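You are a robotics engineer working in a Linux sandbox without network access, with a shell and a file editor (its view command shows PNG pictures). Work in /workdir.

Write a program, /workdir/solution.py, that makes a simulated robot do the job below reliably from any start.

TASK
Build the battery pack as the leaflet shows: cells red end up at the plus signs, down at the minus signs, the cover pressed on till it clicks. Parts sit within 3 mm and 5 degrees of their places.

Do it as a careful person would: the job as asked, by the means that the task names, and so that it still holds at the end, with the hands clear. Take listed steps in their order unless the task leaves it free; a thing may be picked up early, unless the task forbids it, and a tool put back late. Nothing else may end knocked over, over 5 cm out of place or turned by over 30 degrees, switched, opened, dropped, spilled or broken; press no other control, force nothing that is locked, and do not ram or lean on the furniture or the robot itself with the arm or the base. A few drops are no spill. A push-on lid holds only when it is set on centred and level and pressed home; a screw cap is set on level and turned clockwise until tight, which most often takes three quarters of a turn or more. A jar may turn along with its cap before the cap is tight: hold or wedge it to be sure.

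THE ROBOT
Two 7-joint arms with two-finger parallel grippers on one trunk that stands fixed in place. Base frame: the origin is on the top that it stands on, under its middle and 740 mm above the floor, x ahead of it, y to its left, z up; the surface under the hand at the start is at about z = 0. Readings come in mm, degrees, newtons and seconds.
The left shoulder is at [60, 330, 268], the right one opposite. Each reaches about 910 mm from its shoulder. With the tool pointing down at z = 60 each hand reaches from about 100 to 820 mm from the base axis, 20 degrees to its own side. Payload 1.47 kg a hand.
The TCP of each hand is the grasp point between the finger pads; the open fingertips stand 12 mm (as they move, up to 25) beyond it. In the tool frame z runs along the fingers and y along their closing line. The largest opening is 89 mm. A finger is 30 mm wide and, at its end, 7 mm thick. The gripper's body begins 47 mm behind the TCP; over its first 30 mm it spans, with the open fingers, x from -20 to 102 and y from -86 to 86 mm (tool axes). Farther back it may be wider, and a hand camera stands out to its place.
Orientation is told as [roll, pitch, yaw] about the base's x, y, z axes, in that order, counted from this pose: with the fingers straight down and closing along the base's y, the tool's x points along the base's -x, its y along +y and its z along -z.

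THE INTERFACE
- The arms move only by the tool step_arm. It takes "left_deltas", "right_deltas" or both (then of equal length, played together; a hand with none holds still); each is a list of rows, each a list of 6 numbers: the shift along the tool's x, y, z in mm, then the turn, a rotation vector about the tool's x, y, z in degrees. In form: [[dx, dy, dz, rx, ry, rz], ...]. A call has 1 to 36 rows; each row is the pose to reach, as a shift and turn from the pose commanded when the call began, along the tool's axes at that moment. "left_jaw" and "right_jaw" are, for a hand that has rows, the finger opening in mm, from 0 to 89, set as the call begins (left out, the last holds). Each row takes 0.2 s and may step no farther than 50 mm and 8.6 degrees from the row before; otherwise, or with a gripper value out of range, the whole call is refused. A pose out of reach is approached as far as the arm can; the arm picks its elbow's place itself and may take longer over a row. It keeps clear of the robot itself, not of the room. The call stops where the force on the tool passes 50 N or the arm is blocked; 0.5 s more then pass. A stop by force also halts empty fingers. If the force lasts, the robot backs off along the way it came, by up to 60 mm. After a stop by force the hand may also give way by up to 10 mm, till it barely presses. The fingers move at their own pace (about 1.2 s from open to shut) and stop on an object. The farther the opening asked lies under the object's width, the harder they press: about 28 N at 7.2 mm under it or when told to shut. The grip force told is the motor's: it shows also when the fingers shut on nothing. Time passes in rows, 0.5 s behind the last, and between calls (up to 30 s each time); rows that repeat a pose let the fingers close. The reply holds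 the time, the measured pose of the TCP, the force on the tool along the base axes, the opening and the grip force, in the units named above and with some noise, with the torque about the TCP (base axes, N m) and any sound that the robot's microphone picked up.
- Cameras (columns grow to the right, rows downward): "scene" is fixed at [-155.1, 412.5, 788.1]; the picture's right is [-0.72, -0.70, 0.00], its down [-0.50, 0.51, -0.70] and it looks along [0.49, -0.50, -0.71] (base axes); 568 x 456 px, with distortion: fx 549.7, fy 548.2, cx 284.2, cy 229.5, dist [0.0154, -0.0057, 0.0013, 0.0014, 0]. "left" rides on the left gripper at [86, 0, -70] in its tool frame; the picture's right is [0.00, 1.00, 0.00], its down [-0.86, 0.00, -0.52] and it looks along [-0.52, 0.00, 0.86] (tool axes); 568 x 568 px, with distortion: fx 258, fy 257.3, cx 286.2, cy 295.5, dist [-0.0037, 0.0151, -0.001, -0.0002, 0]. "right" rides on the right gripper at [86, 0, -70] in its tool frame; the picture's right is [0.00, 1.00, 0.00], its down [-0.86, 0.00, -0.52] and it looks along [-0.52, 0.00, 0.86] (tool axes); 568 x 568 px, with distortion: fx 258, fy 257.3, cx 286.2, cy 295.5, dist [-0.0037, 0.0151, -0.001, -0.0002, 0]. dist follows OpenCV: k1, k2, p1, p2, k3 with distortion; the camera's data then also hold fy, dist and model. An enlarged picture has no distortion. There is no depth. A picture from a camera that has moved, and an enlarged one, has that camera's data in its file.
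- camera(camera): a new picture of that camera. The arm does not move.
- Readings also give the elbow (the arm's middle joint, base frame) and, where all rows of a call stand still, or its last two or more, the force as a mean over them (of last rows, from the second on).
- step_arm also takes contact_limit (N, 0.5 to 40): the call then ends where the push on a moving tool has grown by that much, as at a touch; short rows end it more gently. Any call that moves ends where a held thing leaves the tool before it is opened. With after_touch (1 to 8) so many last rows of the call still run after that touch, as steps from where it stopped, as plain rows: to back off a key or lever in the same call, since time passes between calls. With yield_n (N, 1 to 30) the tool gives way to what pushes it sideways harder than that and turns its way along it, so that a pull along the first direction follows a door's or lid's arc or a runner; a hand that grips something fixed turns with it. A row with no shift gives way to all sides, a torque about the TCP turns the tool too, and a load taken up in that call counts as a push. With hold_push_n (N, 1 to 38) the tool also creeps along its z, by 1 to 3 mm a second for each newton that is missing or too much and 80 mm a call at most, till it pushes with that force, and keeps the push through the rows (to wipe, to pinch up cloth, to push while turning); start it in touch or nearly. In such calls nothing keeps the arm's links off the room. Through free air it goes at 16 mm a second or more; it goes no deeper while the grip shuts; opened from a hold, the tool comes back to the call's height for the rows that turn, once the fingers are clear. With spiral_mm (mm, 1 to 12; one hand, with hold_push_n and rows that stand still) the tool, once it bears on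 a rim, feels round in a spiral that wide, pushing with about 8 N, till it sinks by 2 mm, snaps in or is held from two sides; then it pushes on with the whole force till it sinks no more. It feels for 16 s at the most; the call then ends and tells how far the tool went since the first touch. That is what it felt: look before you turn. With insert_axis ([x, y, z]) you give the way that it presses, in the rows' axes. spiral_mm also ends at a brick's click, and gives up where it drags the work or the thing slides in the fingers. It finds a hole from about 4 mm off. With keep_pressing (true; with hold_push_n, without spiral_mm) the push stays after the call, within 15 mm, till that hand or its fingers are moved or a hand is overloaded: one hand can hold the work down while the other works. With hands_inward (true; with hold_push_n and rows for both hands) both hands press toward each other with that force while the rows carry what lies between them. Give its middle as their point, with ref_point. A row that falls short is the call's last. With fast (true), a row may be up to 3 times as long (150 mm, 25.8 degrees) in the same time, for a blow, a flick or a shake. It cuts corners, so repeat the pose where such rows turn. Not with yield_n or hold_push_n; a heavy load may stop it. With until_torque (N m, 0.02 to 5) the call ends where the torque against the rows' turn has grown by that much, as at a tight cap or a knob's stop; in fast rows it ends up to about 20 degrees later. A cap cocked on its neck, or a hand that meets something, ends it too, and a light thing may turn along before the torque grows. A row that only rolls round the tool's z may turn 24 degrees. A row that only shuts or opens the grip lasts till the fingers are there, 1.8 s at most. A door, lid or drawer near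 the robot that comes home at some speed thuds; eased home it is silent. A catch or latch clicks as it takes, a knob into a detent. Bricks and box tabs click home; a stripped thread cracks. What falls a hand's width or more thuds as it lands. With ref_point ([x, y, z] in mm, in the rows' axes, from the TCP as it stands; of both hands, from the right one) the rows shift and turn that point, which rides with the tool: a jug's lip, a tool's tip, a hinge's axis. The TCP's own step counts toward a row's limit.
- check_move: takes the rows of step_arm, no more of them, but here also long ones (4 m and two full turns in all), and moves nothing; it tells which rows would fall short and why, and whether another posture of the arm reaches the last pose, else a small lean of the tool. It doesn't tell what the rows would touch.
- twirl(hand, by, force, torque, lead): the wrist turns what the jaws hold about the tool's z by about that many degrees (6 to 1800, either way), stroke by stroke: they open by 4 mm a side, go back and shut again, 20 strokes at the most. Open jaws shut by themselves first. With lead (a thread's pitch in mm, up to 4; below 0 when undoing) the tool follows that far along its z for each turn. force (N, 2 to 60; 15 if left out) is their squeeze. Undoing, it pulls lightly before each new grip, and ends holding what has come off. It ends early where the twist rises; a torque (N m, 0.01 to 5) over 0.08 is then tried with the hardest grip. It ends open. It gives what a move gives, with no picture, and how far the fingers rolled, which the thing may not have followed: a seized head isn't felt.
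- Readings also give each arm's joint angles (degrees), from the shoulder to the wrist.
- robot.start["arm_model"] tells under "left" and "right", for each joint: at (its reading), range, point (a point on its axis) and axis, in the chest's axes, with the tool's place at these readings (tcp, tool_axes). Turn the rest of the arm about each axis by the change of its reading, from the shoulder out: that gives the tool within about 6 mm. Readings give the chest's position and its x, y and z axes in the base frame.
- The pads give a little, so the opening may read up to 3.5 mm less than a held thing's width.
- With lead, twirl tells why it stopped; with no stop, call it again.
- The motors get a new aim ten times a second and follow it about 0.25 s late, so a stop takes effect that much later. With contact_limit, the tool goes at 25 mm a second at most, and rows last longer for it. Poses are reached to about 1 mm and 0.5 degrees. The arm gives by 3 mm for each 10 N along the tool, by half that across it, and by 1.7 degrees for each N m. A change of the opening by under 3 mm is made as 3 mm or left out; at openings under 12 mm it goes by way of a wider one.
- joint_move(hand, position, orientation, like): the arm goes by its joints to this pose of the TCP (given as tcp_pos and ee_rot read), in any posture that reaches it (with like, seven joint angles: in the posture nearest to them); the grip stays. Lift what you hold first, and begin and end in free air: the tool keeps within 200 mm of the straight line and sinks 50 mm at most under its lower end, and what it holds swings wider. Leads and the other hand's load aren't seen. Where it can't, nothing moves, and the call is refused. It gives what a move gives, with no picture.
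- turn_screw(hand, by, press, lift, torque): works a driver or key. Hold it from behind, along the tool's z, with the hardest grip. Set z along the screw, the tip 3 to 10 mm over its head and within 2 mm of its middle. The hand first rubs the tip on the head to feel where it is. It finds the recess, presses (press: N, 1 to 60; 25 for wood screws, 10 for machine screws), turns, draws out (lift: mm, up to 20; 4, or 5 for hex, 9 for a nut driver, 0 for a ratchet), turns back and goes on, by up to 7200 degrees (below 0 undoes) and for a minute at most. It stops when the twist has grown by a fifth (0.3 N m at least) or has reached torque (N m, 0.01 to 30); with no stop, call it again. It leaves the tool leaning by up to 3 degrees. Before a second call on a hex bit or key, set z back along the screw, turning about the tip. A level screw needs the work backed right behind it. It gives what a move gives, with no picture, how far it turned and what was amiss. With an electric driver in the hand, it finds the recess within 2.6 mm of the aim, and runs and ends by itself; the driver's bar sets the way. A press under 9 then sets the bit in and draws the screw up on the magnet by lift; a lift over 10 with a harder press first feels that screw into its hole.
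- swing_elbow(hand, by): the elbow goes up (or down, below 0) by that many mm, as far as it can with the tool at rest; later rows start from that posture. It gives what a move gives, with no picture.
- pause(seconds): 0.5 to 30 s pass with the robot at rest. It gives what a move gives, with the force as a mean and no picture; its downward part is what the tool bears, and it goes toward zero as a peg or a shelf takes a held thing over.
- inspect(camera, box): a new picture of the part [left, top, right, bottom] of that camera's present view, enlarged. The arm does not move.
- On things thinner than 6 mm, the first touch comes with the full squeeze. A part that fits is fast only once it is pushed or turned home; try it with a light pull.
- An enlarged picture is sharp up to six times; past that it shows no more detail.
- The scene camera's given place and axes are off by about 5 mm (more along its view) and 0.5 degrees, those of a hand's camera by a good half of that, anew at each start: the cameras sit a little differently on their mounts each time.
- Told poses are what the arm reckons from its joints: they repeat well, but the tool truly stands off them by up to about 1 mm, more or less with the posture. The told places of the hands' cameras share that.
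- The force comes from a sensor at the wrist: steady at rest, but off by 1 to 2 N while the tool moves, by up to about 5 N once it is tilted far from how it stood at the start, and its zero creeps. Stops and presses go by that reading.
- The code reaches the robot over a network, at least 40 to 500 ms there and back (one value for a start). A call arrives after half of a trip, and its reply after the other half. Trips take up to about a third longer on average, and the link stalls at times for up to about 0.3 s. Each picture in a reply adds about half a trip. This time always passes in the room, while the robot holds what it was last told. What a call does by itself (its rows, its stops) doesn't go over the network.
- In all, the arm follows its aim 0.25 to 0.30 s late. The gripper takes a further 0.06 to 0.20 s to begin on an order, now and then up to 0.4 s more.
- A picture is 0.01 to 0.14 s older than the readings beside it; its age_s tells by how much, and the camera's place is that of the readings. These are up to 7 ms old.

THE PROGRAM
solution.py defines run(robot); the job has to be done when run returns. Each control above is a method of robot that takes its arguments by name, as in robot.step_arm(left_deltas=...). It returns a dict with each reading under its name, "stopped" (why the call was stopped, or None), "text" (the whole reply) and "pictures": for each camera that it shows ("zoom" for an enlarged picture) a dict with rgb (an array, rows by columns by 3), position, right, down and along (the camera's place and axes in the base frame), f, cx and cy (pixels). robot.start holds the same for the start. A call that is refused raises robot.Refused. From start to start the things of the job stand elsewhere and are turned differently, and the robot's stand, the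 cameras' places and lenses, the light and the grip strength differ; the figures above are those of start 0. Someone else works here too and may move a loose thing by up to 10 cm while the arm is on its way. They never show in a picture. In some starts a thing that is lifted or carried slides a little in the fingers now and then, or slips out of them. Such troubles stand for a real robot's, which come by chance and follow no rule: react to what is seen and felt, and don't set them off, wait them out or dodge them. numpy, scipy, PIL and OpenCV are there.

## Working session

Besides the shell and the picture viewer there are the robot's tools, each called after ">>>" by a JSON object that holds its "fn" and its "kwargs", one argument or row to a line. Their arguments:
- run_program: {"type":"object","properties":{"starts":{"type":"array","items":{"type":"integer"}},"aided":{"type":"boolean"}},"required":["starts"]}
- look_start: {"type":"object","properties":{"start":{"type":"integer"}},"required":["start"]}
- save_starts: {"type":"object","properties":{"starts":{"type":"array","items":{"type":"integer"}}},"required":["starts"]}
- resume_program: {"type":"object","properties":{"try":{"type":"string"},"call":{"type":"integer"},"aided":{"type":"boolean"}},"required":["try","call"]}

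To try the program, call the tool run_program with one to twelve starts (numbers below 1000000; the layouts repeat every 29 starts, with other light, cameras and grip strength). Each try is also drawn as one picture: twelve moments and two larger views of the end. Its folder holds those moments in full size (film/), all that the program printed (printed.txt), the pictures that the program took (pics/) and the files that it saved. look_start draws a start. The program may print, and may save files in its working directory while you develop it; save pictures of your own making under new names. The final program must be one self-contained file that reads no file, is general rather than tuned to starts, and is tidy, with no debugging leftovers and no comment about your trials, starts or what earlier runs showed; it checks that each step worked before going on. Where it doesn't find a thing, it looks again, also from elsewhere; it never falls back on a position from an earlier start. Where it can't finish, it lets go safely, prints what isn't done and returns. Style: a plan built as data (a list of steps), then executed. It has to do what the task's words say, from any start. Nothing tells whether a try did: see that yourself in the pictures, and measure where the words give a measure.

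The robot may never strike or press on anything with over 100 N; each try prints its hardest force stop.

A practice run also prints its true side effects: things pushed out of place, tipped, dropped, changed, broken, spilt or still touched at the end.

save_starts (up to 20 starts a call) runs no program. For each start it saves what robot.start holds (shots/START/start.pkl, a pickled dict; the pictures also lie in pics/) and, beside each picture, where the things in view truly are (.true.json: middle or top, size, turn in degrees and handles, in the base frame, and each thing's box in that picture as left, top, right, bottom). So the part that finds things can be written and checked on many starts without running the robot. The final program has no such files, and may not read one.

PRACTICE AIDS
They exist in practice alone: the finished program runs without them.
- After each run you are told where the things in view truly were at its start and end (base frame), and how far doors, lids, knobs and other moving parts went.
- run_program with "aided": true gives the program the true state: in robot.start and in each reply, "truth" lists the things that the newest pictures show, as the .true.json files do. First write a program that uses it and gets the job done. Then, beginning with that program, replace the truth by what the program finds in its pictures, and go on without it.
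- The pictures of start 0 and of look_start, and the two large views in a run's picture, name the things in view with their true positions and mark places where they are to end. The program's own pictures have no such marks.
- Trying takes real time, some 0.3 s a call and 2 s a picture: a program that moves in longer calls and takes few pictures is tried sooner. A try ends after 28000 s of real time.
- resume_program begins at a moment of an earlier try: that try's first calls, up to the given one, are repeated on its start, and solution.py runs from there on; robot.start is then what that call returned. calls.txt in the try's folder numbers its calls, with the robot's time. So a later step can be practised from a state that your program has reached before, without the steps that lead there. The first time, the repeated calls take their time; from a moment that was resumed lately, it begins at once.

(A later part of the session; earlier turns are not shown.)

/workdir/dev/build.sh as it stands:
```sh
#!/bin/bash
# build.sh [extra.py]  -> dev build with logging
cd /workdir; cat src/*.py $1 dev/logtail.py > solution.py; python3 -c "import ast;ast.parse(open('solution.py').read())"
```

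```bash
cd /workdir && cat src/c_housing.py src/f_room.py; cat dev/logtail.py; cat dev/show.sh
```

```text
# ---------------------------------------------------------------- the housing

# The housing's frame: the middle of its top face, x along it away from the red mark, y toward the slot.
DECK_HEIGHT = 62.0
DECK = 134.0, 58.0
GRID_Y = -4.0
COLUMNS = (-42.0, -21.0, 0.0, 21.0, 42.0)
BORES = [(x, GRID_Y + y) for x in COLUMNS for y in (10.5, -10.5)]
BORE_RADIUS = 9.7
SLOT = 0.0, 21.0, 81.3, 5.2
RED_MARK = -59.5, -18.0, 8.0, 14.0


def housing_outline(eye, up):
    edges = [circle_edge([x, y, 0], BORE_RADIUS, "dark") for x, y in BORES]
    edges += rectangle_edges([*SLOT[:2], 0], *SLOT[2:], "dark")
    edges += rectangle_edges([*RED_MARK[:2], 0.35], *RED_MARK[2:], "red")
    return edges + [e for e in rectangle_edges([0, 0, 0], *DECK, "dark") if (eye - e.points[0]) @ e.out[0] < 0]


def spot_housing(view, near=None):
    """How surely a view shows the housing, sought everywhere or near a pose, and its rough pose."""
    pattern = paint(132, 57, 1, [(x, y, 2 * BORE_RADIUS, None, 0) for x, y in BORES] + [(*SLOT, 0), (*RED_MARK, 2)])
    layer = np.log(view.rgb[..., 0] + 15)
    if near is None:
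        _, near = match_pattern(view, layer, pattern, spun(pose([320, 0, DECK_HEIGHT]), range(0, 360, 6)), 540, 3)[0]
    return match_pattern(view, layer, pattern, spun(near, range(-4, 5, 2)), 110, 1.5)[0]


def calibrate(views, guesses):
    """The camera's true pose on its mount and the housing's pose, from views round the housing."""
    poses = [fit([v], housing_outline, g, (5, 5, 5, 1, 1, 3), (3, 2, 1, 0.7))[0] for v, g in zip(views, guesses)]
    matched = [match_edges(v, housing_outline, p, 0.7) for v, p in zip(views, poses)]
    start = mean_pose(guesses)

    def errors(x):
        where, correction = start @ from_row(x[:6]), from_row(x[6:12])
        parts = [misses(v, m, where, v.told @ correction @ from_row(play)) / 0.15
                 for v, m, play in zip(views, matched, x[12:].reshape(-1, 6))]
        return np.concatenate([np.arctan(np.concatenate(parts)), x / doubt])

    doubt = np.r_[50, 50, 0.2, 0.1, 0.1, 10, 4, 4, 4, 0.6, 0.6, 0.6, np.tile([0.2, 0.2, 0.2, 0.03, 0.03, 0.03], len(views))]
    x = least_squares(errors, first_calibration(views, poses, start), x_scale=np.minimum(doubt, 1)).x
    DBG('calib', x[6:12], (start @ from_row(x[:6]))[:3, 3], rotvec_of(start @ from_row(x[:6])), 'play', x[12:].reshape(-1, 6).std(axis=0), 'med', np.median(np.abs(errors(x))).round(2) * 0.15)
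    return from_row(x[6:12]), start @ from_row(x[:6]), float(np.mean(np.abs(errors(x)) < 1))


def first_calibration(views, poses, start):
    """Unknowns for `calibrate` that already explain each view by itself."""
    plays = [to_row(inverse(v.told) @ start @ inverse(p) @ v.camera) for v, p in zip(views, poses)]
    return np.concatenate([np.zeros(12), *plays])


# ---------------------------------------------------------------- room for the hands

BLOCKED = 400.0


def finger_reach(opening):
    """How far the fingertips stand beyond the TCP."""
    return float(np.interp(opening, [0, 18, 30, 45, 60, 75, 89], [24.3, 25.3, 25.1, 23.8, 21.0, 17.3, 12.4]))


def gripper_boxes(opening):
    """Opposite corners of the boxes that hold one half of the gripper, from its tip back to the wrist."""
    half, tip = opening / 2, finger_reach(opening)
    return np.array([[[-15, half, tip - 20], [15, half + 7.5, tip]],
                     [[-16, half, tip - 40], [16, half + 11, tip - 20]],
                     [[-18, half, tip - 52], [18, half + 24, tip - 40]],
                     [[-20, half, -47], [20, half + 38, tip - 52]],
                     [[-22, 0, -77], [25, max(half + 42, 66), -47]],
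                     [[0, 0, -130], [104, 48, -58]],
                     [[-42, 0, -260], [42, 68, -77]]], float)


def gripper_corners(opening):
    return [lattice(*box.T) * [1, side, 1] for box in gripper_boxes(opening) for side in (1, -1)]


def gripper_points(opening):
    return np.concatenate([box_points(np.ptp(c, axis=0), c.mean(axis=0), 12) for c in gripper_corners(opening)])


def clearance(tool, opening, points):
    """The least distance from the gripper to the points; below 0 where they lie inside it."""
    local = carry(inverse(tool), points)[:, None]
    local[..., 1] = np.abs(local[..., 1])
    boxes = gripper_boxes(opening)
    gaps = np.maximum(boxes[:, 0] - local, local - boxes[:, 1])
    return float((np.linalg.norm(np.maximum(gaps, 0), axis=2) + np.minimum(gaps.max(axis=2), 0)).min())


def crowding(room):
    """The cost of having only so many mm of room."""
    return 8 * max(5 - room, 0) + BLOCKED * (room < 0.5)


# In the housing's frame: its deck and pins; its body and jig; the slope behind it where the leaflet stands.
DECK_POINTS = np.concatenate([box_points((*DECK, 0))[::2]] + [box_points((3, 3, 28), (x, GRID_Y, 14)) for x in (-60, 60)])
JIG_POINTS = np.concatenate([box_points((134, 66, 24), (0, 4, -18), 8), box_points((178, 76, 12), (0, 0, -37), 8),
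                             box_points((220, 130, 0), (0, 0, -48))[::2]])
LEAFLET_POINTS = lattice(range(-300, 301, 20), [185], range(0, 200, 10)) @ [[1, 0, 0], [0, 1, 0], [0, 0.7, 1]]

Thing = namedtuple("Thing", "part where")


class Bench:
    """What is known of the things: `loose` in the base frame, `built` in the housing's."""

    def __init__(self, housing, shoulders):
        self.housing, self.loose, self.built = housing, [], []
        self.failed_picks, self.failed_drags = [], []
        self.way_known = {}
        self.columns = np.concatenate([(63 if z < 20 else 52) * ring(36) + [x, y, z]
                                       for x, y, _ in shoulders for z in range(10, 200, 20)])

    def loose_of(self, part):
        return [thing for thing in self.loose if thing.part is part]

    def filled(self, seat):
        return any(thing.where is seat for thing in self.built)

    def forget(self, thing):
        self.loose = [other for other in self.loose if other is not thing]

    def at_housing(self, point):
        return (np.abs(carry(inverse(self.housing), point)[:2]) < (90, 60)).all()

    def within_built(self, points, but=None):
        """Which of these points, in the housing's frame, lie in a built-in part."""
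        inside = np.zeros(points.shape[:-1], bool)
        for thing in self.built:
            if thing is not but:
                inside |= (np.abs(carry(inverse(thing.where), points)) < thing.part.size / 2).all(axis=-1)
        return inside

    def rules_out(self, part, where):
        """Whether a sighting must be of the leaflet's pictures, the housing's bores or the cells in them."""
        local = inverse(self.housing) @ where
        core = carry(local, 0.7 * part.points)
        sunk = (2 * np.abs(core[:, :2]) < DECK).all(axis=1) & (core[:, 2] < 0)
        if part is CELL:
            in_bore = cKDTree(BORES).query(core[:, :2])[0] < BORE_RADIUS
            return np.mean(sunk & ~in_bore | self.within_built(core)) > 0.15
        if part is SPACER:
            return sunk.mean() > 0.3
        return part is COVER and abs(local[0, 3]) < 300 and local[1, 3] > 175

    def free_spot(self):
        """The spot between the robot and the housing that is farthest from the loose things."""
        def room(spot):
            return min([np.linalg.norm(where[:3, 3] - spot) for _, where in self.loose] + [200 - abs(spot[1]) / 10])

        return max(lattice([self.housing[0, 3] - 140], range(-120, 121, 20), [0]), key=room)

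    def pack_points(self):
        points = np.concatenate([DECK_POINTS] + [carry(where, part.points) for part, where in self.built])
        return points[points[:, 2] >= 0]

    def in_sight(self, edge, eye, level, owner=None):
        """What is left of an edge above a level, and with the other built-in parts in the way."""
        rays = edge.points + unit(eye - edge.points) * np.arange(2, 40, 3)[:, None, None]
        return some_of(edge, (edge.points[:, 2] > level) & ~self.within_built(rays, owner).any(axis=0))

    def top_outline(self, thing, eye, up):
        """The visible edges round the top of a seated part, in the housing's frame."""
        part, seat = thing
        return [self.in_sight(carry_edge(seat, edge), eye, seat[2, 3] + part.size[2] / 2 - 5, thing)
                for edge in part.outline(carry(inverse(seat), eye), up @ seat[:3, :3])]

    def outline(self, eye, up):
        """The visible edges of the pack as far as it is built."""
        return ([self.in_sight(edge, eye, -1) for edge in housing_outline(eye, up)]
                + [edge for thing in self.built for edge in self.top_outline(thing, eye, up)])

    def highest(self):
        return max((carry(where, part.points)[:, 2].max() for part, where in self.loose), default=0)

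    def obstacles(self, wanted):
        """Points on all but the wanted thing, in groups, each with how sure its place is."""
        groups = [(1, carry(thing.where, thing.part.points)) for thing in self.loose if thing is not wanted]
        return groups + [(1, carry(self.housing, self.pack_points())), (1, carry(self.housing, JIG_POINTS)),
                         (1, self.columns), (0.15, carry(self.housing, LEAFLET_POINTS))]

    def hindrance(self, tool, opening, wanted):
        """The cost of bringing the gripper down to this pose, past all but the wanted thing."""
        cost = 0.0
        for weight, points in self.obstacles(wanted):
            near = points[np.linalg.norm(points - tool[:3, 3], axis=1) < 220]
            if len(near):
                cost += weight * crowding(min(clearance(p, opening, near) for p in (tool, backed(tool, 30))))
        return cost




class _Log:
    def __init__(s, robot):
        s._r = robot; s.start = robot.start; s.Refused = robot.Refused; s.log = [('start', {}, s._strip(robot.start))]
    def _strip(s, r):
        r = dict(r)
        r['pictures'] = {k: {**p, 'rgb': cv2.imencode('.png', np.asarray(p['rgb']))[1]} for k, p in r.get('pictures', {}).items()}
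        return r
    def __getattr__(s, n):
        def f(**k):
            import time; t0 = time.time(); c0 = time.process_time()
            try: r = getattr(s._r, n)(**k)
            except s._r.Refused as e:
                print('REFUSED', n, e); raise
            s.log.append((n, k, {**s._strip(r), 'real': (t0, time.time(), c0)})); return r
        return f
_run = run
_print = print
def run(robot):
    import pickle, traceback
    global print
    np.set_printoptions(precision=2, suppress=True, linewidth=170)
    L = _Log(robot)
    lines = []
    def print(*a):
        lines.append(f"[{len(L.log)-1} {next(r['time_s'] for _,_,r in L.log[::-1] if 'time_s' in r):.0f}s] " + ' '.join(str(x) for x in a))
    globals()['DBG'] = print
    views = {}; states = {}
    look = Arm.look_at
    def look_at(arm, points, **k):
        v = look(arm, points, **k); views[len(L.log) - 1] = (arm.correction, np.packbits(v.free > 0), arm.housing, arm.grip and (arm.grip.part.name, arm.grip.tool), arm.tool_at(v)); return v
    Arm.look_at = look_at
    build = Job.build_in
    def build_in(job, part, seat, last_seen=None):
        b = job.bench; T = lambda ts: [(t.part.name, t.where) for t in ts]
        states[len(L.log) - 1] = dict(housing=b.housing, loose=T(b.loose), built=T(b.built), arms=[(a.correction, a.housing, a.mounts[-12:]) for a in job.rig.arms])
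        return build(job, part, seat, last_seen)
    Job.build_in = build_in
    try: _run(L)
    except Exception: lines.append(traceback.format_exc())
    pickle.dump(L.log, open('log.pkl', 'wb'))
    pickle.dump((views, states), open('aux.pkl', 'wb'))
    open('log.txt', 'w').write('\n'.join(lines) + '\n')
    _print('\n'.join(lines[-1:])[:100])
#!/bin/bash
# show.sh run-glob : troubles only
for d in /workdir/runs/$1; do echo "== ${d##*/}"; grep -v '   fit\|   cell\|Done\|calib\|agreement\|  track \|  take \|  shut\|in hand\|  sits\|  pick\|  posture\|insert \[0. 0.\]' $d/log.txt | cut -c1-${2:-150} | head -${3:-14}; tail -1 $d/log.txt | cut -c1-80; done
```

```bash
cd /workdir && dev/build.sh && grep -c "inj" solution.py; cat src/d_parts.py
```

```text
0
# ---------------------------------------------------------------- the parts

# Each part's frame lies in its middle; once built in, its axes are the housing's.
# A cell's z points to its red end.
CELL_RADIUS, CELL_HALF, RED_BAND = 9.0, 32.5, 8.0


def cell_outline(eye, up):
    toward = unit(eye * [1, 1, 0])
    cosine = min(CELL_RADIUS / max(np.hypot(*eye[:2]), 1e-3), 1.0)
    shoulder = CELL_HALF - 0.5
    band = CELL_HALF - RED_BAND
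    edges = []
    for z, tone, disc in ((shoulder, "red", 4.75), (-CELL_HALF, "green", 7.3)):
        rim = circle_edge([0, 0, z], CELL_RADIUS, tone, 40)
        near = rim.out @ toward > cosine
        if eye[2] / z > 1:
            edges.append(some_of(rim, ~near))
            if abs(unit(eye - z * EZ)[2]) > 0.4:
                edges.append(inside_out(circle_edge([0, 0, z], disc, tone, 12)))
        else:
            edges.append(some_of(rim._replace(out=np.tile(np.sign(z) * EZ, (40, 1))), near))
    if cosine < 0.5:
        seam = circle_edge([0, 0, band], CELL_RADIUS, "red", 24)
        edges.append(some_of(seam._replace(out=np.tile(-EZ, (24, 1))), seam.out @ toward > cosine + 0.2))
        for side in (1, -1):
            out = cosine * toward + side * np.sqrt(1 - cosine ** 2) * np.cross(EZ, toward)
            edges += [line_edge(CELL_RADIUS * out + low * EZ, CELL_RADIUS * out + high * EZ, out, tone, 3)
                      for low, high, tone in ((-CELL_HALF, band, "green"), (band, shoulder, "red"))]
    return edges


def box_outline(size, tone, eye, up, grazing=0.0):
    """The edges round a box's shape, and those round its upper face, which is the best lit.

    A face counts as hidden unless the eye stands more than `grazing` mm before it.
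    """
    half, edges = np.array(size) / 2, []
    faces = sorted((sign * axis for axis in np.eye(3) for sign in (1, -1)), key=lambda face: -face @ up)
    for face, other in itertools.permutations(faces, 2):
        if face @ other == 0 and (eye - half * face) @ face > grazing:
            hidden = (eye - half * other) @ other <= grazing
            if hidden or face is faces[0] and face @ up > 0.85:
                middle, along = half * (face + other), half * np.cross(face, other)
                edges.append(line_edge(middle - along, middle + along, other + hidden * face, tone))
    return edges


def board_outline(eye, up):
    edges = box_outline(BOARD.size, "blue", eye, up)
    if unit(eye)[1] < -0.25:
        pads = [edge for k in range(-2, 3) for edge in rectangle_edges([12.15 * k, 20, 2], 8.3, 13.2, "blue", 4)]
        edges += [carry_edge(pose(rotation=turn(90 * EX)), inside_out(some_of(edge, slice(1, None, 2)))) for edge in pads]
    return edges


def cover_outline(eye, up):
    return box_outline(COVER.size, "red", eye, up, 8)


SPACER_HOLES = np.array([[x, y - GRID_Y, 4.5] for x, y in BORES])


def spacer_outline(eye, up):
    holes = [inside_out(circle_edge(hole, BORE_RADIUS, "white")) for hole in SPACER_HOLES]
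    return holes + rectangle_edges([0, 0, 4.5], *SPACER.size[:2], "white")


PLATE_PADS = (-10.5, 0, 39.6, 33.4), (32.2, 0, 39.6, 33.4)
PLATE_PLUS = -44.4, 0, 16.7, 32.8
PLATE_CROSS = (-44.4, 0, 9, 3), (-44.4, 0, 3, 9)


def plate_outline(eye, up):
    edges = box_outline(PLATE.size, "yellow", eye, up)
    for (x, y, length, width), tone in zip((*PLATE_PADS, PLATE_PLUS), ("white", "white", "red")):
        edges += rectangle_edges([x, y, 2], length, width, tone)
    return edges


def board_mark(view, where):
    """Above 0 if the pads show where this pose has them, below 0 if they are missing there."""
    facing = -unit(carry(inverse(where), view.eye))[1]
    warmth = np.log((view.rgb[..., 0] + 10) / (view.rgb[..., 2] + 10))
    pads, beside = (carry(where, lattice([-x, x], [-2], [17, 20, 23])) for x in (24.3, 34))
    seen = view.shows(pads) & view.shows(beside) & (facing > 0.18)
    return facing * np.mean(seen * np.clip((view.read(warmth, pads) - view.read(warmth, beside)) / 0.6 - 1, -1, 1))


def cover_mark(view, where):
    """Above 0 if a smooth face shows where this pose has the top, or inner walls where it has the opening."""
    facing = unit(carry(inverse(where), view.eye))[2]
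    face = carry(where, lattice(range(-62, 63, 4), range(-24, 25, 4), [np.copysign(16.5, facing)])).reshape(32, 13, 3)
    hidden = ~view.shows(face) | (view.read(view.mask("red"), face) < 0.9)
    if abs(facing) < 0.4 or hidden.mean() > 0.6:
        return 0.0
    shade = np.ma.array(np.log(view.read(view.rgb[..., 0], face) + 10), mask=hidden)
    step = max(np.abs(np.ma.median(lines[2:] - lines[:-2], axis=1)).max() for lines in (shade, shade.T))
    return facing * max(1 - (step / 0.24) ** 2, -4)


def cell_likeness(view, centres, axes):
    """How well the colours fit cells at these places, 0 to 1; an upright cell's foot may be hidden."""
    red, green = view.mask("red"), view.mask("green")
    plain = 1 - np.maximum(red, green)
    sight = view.eye - centres
    toward = unit(sight - (sight * axes).sum(axis=1, keepdims=True) * axes)
    basis = np.stack([toward, np.cross(axes, toward), axes], axis=1)

    def share(layer, points):
        return view.read(layer, centres[:, None] + np.asarray(points, float) @ basis).mean(axis=1)

    def flank(zs):
        return [[CELL_RADIUS * np.cos(a), CELL_RADIUS * np.sin(a), z] for a in (-0.9, 0, 0.9) for z in zs]

    up = axes[0, 2]
    if abs(up) < 1:
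        halo = np.r_[lattice([0], [-11.5, 11.5], range(-27, 28, 18)), lattice([0], [-4, 4], [-40, 40])]
        return share(green, flank(range(-29, 21, 8))) ** 2 * share(red, flank([27.5])) * share(plain, halo)
    top = up * CELL_HALF * EZ
    halo = np.r_[lattice([0], [-11.5, 11.5], [0, 15 * up]), 11.5 * ring(12)[3:10] + top]
    if up > 0:
        cap = share(red, np.r_[7.3 * ring(10) + top, flank([28])]) * share(plain, 2 * ring(6) + top)
    else:
        cap = share(green, np.r_[8.3 * ring(6) + top, flank([-30, -27, -24])]) * share(plain, 4.5 * ring(6) + top)
    return (0.4 + 0.6 * share(green, flank(up * np.array([-10, 0, 9, 18])))) * cap * share(plain, halo)


def guess_cells(view):
    """Rough middles and axes of cells, from one view."""
    def seeds(mask, z):
        if not len(rows):
            return np.zeros((0, 3))
        points = np.unique(np.round(view.on_level(np.c_[columns, rows], z) / 2), axis=0) * 2
        return points[on_bench(points)]

    red, green = view.mask("red"), view.mask("green")
    per_mm = view.focal / max(view.eye[2] - 40, 50)
    near_green = ndimage.distance_transform_edt(green == 0) < 14 * per_mm
    near_red = ndimage.distance_transform_edt(red == 0) < 7 * per_mm
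    trials = [(seeds(near_red & near_green, 74) - CELL_HALF * EZ, EZ),
              (seeds(near_green & (green == 0), 74) - CELL_HALF * EZ, -EZ)]
    for height, slope in ((14, 0), (60, 0), (44, 0.7), (14, -0.7)):
        bands = seeds(near_green & (red > 0), height)
        for axis in unit(ring(48) + slope * EZ):
            likely = view.read(green, bands - 28 * axis) * view.read(green, bands - 50 * axis) > 0.5
            trials.append((bands[likely] - 28 * axis, axis))
    rated = []
    for centres, axis in trials:
        if len(centres):
            likeness = cell_likeness(view, centres, np.tile(axis, (len(centres), 1)))
            rated += [(likeness[k], centres[k], axis) for k in np.nonzero(likeness > 0.25)[0]]
    guesses = []
    for _, centre, axis in best_first(rated):
        if all(np.linalg.norm(centre - c) > 14 or axis @ a < 0.8 for c, a in guesses):
            guesses.append((centre, axis))
    return guesses


def settle_cell(views, eye, centre, axis):
    """Moves a guess made from one eye to where all the views agree best; gives its rating too."""
    def best_of(centres, axes):
        seen = [np.where(v.shows(centres), cell_likeness(v, centres, axes), 0.2) for v in views]
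        rating = np.mean(np.sqrt(seen), axis=0) ** 2 * (centres[:, 2] - 30 * np.abs(axes[:, 2]) > -1)
        best = np.argmax(rating)
        return rating[best], centres[best], axes[best]

    scatter = np.random.default_rng(0).normal(size=(2, 150, 3)) * np.linspace(0, 1, 150)[:, None]
    sight = unit(eye - centre)
    rating, centre, axis = best_of(centre + np.outer(np.arange(-36, 37, 2), sight), np.tile(axis, (37, 1)))
    for spread in (4, 3, 2, 1.5):
        if rating > 0.12:
            axes = unit(axis + scatter[1] * spread / 20 * (abs(axis[2]) < 1))
            rating, centre, axis = best_of(centre + scatter[0] * spread, axes)
    return rating, pose(centre, frame(axis, EZ + 0.001 * EX))


def spot_cells(part, views, thorough):
    """Rough poses of the cells in these views, standing, leaning or lying."""
    settled = [settle_cell(views, view.eye, *guess) for view in views for guess in guess_cells(view)]
    claimed = [np.zeros_like(view.free) for view in views]
    cells = []
    for rating, where in best_first(settled):
        core = carry(where, np.outer([-28, -14, 0, 14, 28], EZ))
        if rating > 0.25 and np.mean([v.read(layer, core) for v, layer in zip(views, claimed)]) < 0.5:
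            DBG('   cell', round(rating, 2), where[:3, 3], where[:3, 2])
            cells.append(where)
            for view, layer in zip(views, claimed):
                view.fill(layer, carry(where, part.points), 1)
    return cells


WAYS = ring(24)[:, :2]
FLIPS = [pose(rotation=turn(180 * axis)) for axis in (np.zeros(3), EX, EY, EZ)]


def blobs(view, colour, least):
    """How far each blob of a colour that spans `least` mm or more reaches along the WAYS, in pixels."""
    mask = cv2.morphologyEx(view.mask(colour).astype(np.uint8), cv2.MORPH_OPEN, np.ones((2, 2), np.uint8))
    mask = cv2.morphologyEx(mask, cv2.MORPH_CLOSE, np.ones((9, 9), np.uint8))
    extents = []
    for contour in cv2.findContours(mask, cv2.RETR_EXTERNAL, cv2.CHAIN_APPROX_SIMPLE)[0]:
        spread = view.on_level(contour[:, 0], 30)
        if least < np.linalg.norm(np.ptp(spread, axis=0)) < 5 * least and on_bench(spread.mean(axis=0)):
            extents.append(((contour[:, 0] - 1) @ WAYS.T).max(axis=0) + 0.5)
    return extents


def spot_shape(views, corners, colour, rests, sway=8.0):
    """Rough poses of a convex shape of one colour, from the outlines of its blobs in two views."""
    rotations = np.array([turn(yaw * EZ) @ rest for rest in rests for yaw in range(-180, 0, 10)])
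    seen = [(view, extent) for view in views for extent in blobs(view, colour, 0.6 * np.ptp(corners[:, 0]))]
    found = []
    for pair in itertools.combinations(seen, 2):
        heights = np.arange(0, 120, 4)
        tracks = [np.concatenate([v.on_level(2 * extent @ WAYS / len(WAYS), z) for z in heights]) for v, extent in pair]
        misfit = np.linalg.norm(tracks[0] - tracks[1], axis=1)
        if pair[0][0] is pair[1][0] or misfit.min() > 20:
            continue

        def gaps(where):
            return np.concatenate([(extent - (v.project(carry(where, corners)) @ WAYS.T).max(axis=0))
                                   * np.linalg.norm(v.eye - where[:3, 3]) / v.focal for v, extent in pair])

        start = min((pose(tracks[0][np.argmin(misfit)], r) for r in rotations), key=lambda p: np.abs(gaps(p)).sum())
        row = least_squares(lambda r: np.r_[gaps(start @ from_row(r)), r[3:] / (sway, sway, 8)], np.zeros(6),
                            loss="soft_l1", max_nfev=20).x
        found.append((np.abs(gaps(start @ from_row(row))).mean(), start @ from_row(row)))
    return [where for error, where in sorted(found, key=lambda entry: entry[0])[:3] if error < 5]


def planes_before(view, sloping):
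    """Planes in which the top of a flat part may lie."""
    middle = view.on_level(view.size / 2, 45)[0]
    slopes = [tilt * way for tilt, count in ((22, 7), (42, 12), (60, 15)) for way in ring(count) if sloping]
    for normal in [EZ] + [turn(slope) @ EZ for slope in slopes]:
        for offset in (view.eye - middle) @ normal - 90 * 1.11 ** np.arange(15):
            if abs(offset) < 60 + 90 * np.hypot(*normal[:2]):
                yield pose(middle + offset * normal, frame(normal, EX))


def match_holes(view, planes, reach=190, step=2):
    """For each plane and turn, how well the spacer's holes show at best, and at which pose."""
    def gathered(layers, offsets, border):
        size, corners = len(layers[0]) - 2 * border, np.round(offsets[:, :2] / step + border).astype(int)
        return sum(layer[i:i + size, j:j + size] for layer, (i, j) in zip(layers, corners)) / len(layers)

    shade = cv2.GaussianBlur(np.log(view.tone("white") + 25), (0, 0), 0.8)
    ways, cross = ring(12).astype(np.float32), cv2.getStructuringElement(cv2.MORPH_CROSS, (3, 3))
    for plane in planes:
        slope = np.array(np.gradient(view.on_plane(shade, plane, reach, step)))
        slope /= np.hypot(*slope) + 0.02
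        rims = [cv2.dilate(np.maximum(x * slope[0] + y * slope[1], 0) ** 2, cross) for x, y, _ in ways]
        holes = cv2.dilate(gathered(rims, 9 * ways, 5), None)
        for rotation in (turn(yaw * EZ) for yaw in range(0, 180, 6)):
            _, likeness, _, peak = cv2.minMaxLoc(gathered([holes] * 10, SPACER_HOLES @ rotation.T, 22))
            yield likeness, plane @ pose([*(step * (np.array(peak[::-1]) + 5 + 22) - reach), 0], rotation)


def match_pads(view, planes):
    """For each plane and turn, how well the contact plate's pads show at best, and at which pose."""
    pattern = paint(134, 42, 0.3, [(0, 0, *PLATE.size[:2], 0)] + [(*patch, 1) for patch in PLATE_PADS + PLATE_CROSS])
    planes = [turned for plane in planes for turned in spun(plane, range(0, 360, 9))]
    return match_pattern(view, np.log(view.tone("white") + 25), pattern, planes, 210, 3)


def spot_flat(match, part, views, thorough):
    """Rough poses of a flat part, from the look of its top."""
    def fitted(view, guess):
        where, share = fit([view], part.outline, guess, (15, 15, 15, 10, 10, 5), (4, 3, 2, 1.2, 0.8))
        return share, where

    found = []
    for sloping, view in itertools.product(sorted({False, thorough}), views):
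        if sloping and any(share > 0.7 for share, _ in found):
            break
        tops = []
        for _, top in best_first(match(view, planes_before(view, sloping)))[:200]:
            if len(tops) < 10 and on_bench(top[:3, 3]) and all((apart(top, other) > 15).any() for other in tops):
                tops.append(top)
        for _, where in best_first(fitted(view, backed(top, part.size[2] / 2)) for top in tops)[:1]:
            found.append(best_first(fitted(view, where @ pose(slip)) for slip in part.slips)[0])
    return [where for share, where in found if share > 0.4]


def spot_board(part, views, thorough):
    """Of a standing board, often only the top edge looks blue; only its pads tell which way round it is."""
    corners = box_corners(part.size)
    standing = [where for depth in (0, 0.4, 0.75) for where in spot_shape(
        views, corners * [1, 1, depth] + (1 - depth) * corners[-1] * EZ, "blue", [np.eye(3)], 0.2)]
    fallen = spot_shape(views, corners, "blue", [turn(tilt * EX) for tilt in (0, 45, 90, 135)] + [turn(90 * EY)])
    return standing + [where @ flip for where in fallen for flip in FLIPS]


def spot_cover(part, views, thorough):
    return [where for tilt in (0 * EX, 90 * EX, 90 * EY)
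            for where in spot_shape(views, box_corners(part.size), "red", [turn(tilt)])]


def box_corners(size):
    return lattice(*[(-s / 2, s / 2) for s in size])


def box_points(size, centre=(0, 0, 0), spacing=6.0):
    """Points all over a box's faces."""
    points = lattice(*[np.linspace(-s / 2, s / 2, int(s / spacing) + 2) for s in size])
    return points[(np.abs(points) >= np.array(size) / 2).any(axis=1)] + centre


@dataclasses.dataclass(eq=False)
class Part:
    """A kind of part."""

    name: str
    size: np.ndarray
    outline: callable
    spot: callable
    bite: float                 # how deep the fingers take it
    entry: float                # how far above its seat it first meets its guides
    fall: float                 # how far it may slide home by itself
    mark: callable = None       # tells which way round it is where its outline does not
    spins: tuple = (0,)         # the turns about z that leave it the same
    slips: tuple = (0 * EX,)    # the shifts that leave it looking much the same
    points: np.ndarray = None   # points all over its surface

    def __post_init__(self):
        self.size = np.array(self.size, float)
        self.points = box_points(self.size) if self.points is None else self.points


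CELL = Part("cell", (18, 18, 65), cell_outline, spot_cells, bite=12, entry=44, fall=30, spins=range(0, 360, 15),
            points=np.concatenate([CELL_RADIUS * ring(12) + z * EZ for z in np.linspace(-CELL_HALF, CELL_HALF, 11)]))
BOARD = Part("circuit board", (80, 4, 55), board_outline, spot_board, bite=14, entry=35, fall=26, mark=board_mark)
SPACER = Part("spacer", (110, 44, 9), spacer_outline, functools.partial(spot_flat, match_holes),
              bite=8, entry=21, fall=19, spins=(0, 180), slips=np.outer([0, -21, 21, -42, 42], EX))
PLATE = Part("contact plate", (128, 36, 4), plate_outline, functools.partial(spot_flat, match_pads),
             bite=8.5, entry=8, fall=5)
COVER = Part("cover", (134, 58, 33), cover_outline, spot_cover, bite=22, entry=25, fall=0, mark=cover_mark,
             spins=(0, 180))


def refine(part, views, guess):
    """Fits a part lying level, as guessed, and sloping or leaning either way; gives the best rating and pose."""
    across = unit(np.cross(EZ, guess[:3, np.argmax(part.size)]))
    starts = [(levelled(guess, 20), 0.2)]
    if across.any():
        starts += [(turned_about(guess, guess[:3, 3], slope * across), 4) for slope in (0, 9, -9)]
    else:
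        top = guess[:3, 3] + part.size.max() / 2 * EZ
        starts += [(turned_about(guess, top, lean), 9) for lean in np.r_[15 * ring(5), 30 * ring(10)]]
    best = 0.0, guess
    for start, tilt in starts:
        if best[0] > 0.9 - 0.03 * tilt:
            break
        where, share = fit(views, part.outline, start, (4, 4, 4, tilt, tilt, 3), (4, 2.5, 1.5), pose(start[:3, 3]))
        shares = [fit([view], part.outline, where, (1.2, 1.2, 1.2, 0.2, 0.2, 0.2), (3, 1.5, 0.8))[1]
                  for view in views if share > 0.15 and view.shows(where[None, :3, 3])[0]]
        rating = np.mean(shares + sorted(shares)[-2:]) - 0.015 * tilt if len(shares) > 1 else 0
        if rating > best[0]:
            best = rating, where
    DBG('   fit', part.name, round(best[0], 2), best[1][:3, 3], rotvec_of(best[1]))
    return best


def find(part, views, thorough):
    """The poses at which at least two of these views show a part of this kind; the surest come first."""
    fitted = best_first(refine(part, views, guess) for guess in part.spot(part, views, thorough))
    return [where for rating, where in fitted if rating > {CELL: 0.25, BOARD: 0.45}.get(part, 0.55)]


def way_round(part, views, where):
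    """The half turn after which the part's marks are where the views show them, and whether that is sure."""
    if part.mark is None:
        return FLIPS[0], True
    evidence, flip = best_first((round(sum(part.mark(v, where @ flip) for v in views), 2), flip) for flip in FLIPS)[0]
    DBG('   mark', part.name, evidence, rotvec_of(flip))
    return flip, evidence > 0.2


def fit_in_hand(part, view, expected, pads):
    """Fits a held part, which can only have slid along the pads; the less it has slid, the likelier."""
    def fitted(guess):
        return fit([view], part.outline, guess, (1.5, 1, 3, 0.5, 3, 0.5), (2, 1.2, 0.7), pads)

    near, near_share = fitted(expected)
    tilts, slides = np.arange(-30, 31, 1.5), lattice(range(-10, 11), [0], range(-10, 17))
    poses = [turned_about(near, pads[:3, 3], tilt * pads[:3, 1]) for tilt in tilts]
    costs = 0.06 * np.hypot(tilts[:, None], np.linalg.norm(slides * [2, 0, 1], axis=1)) ** 0.5
    far, far_share = fitted(sweep(view, part.outline, poses, slides @ pads[:3, :3].T, 0.9, costs))
    return (far, far_share) if far_share > near_share + 0.03 else (near, near_share)
```

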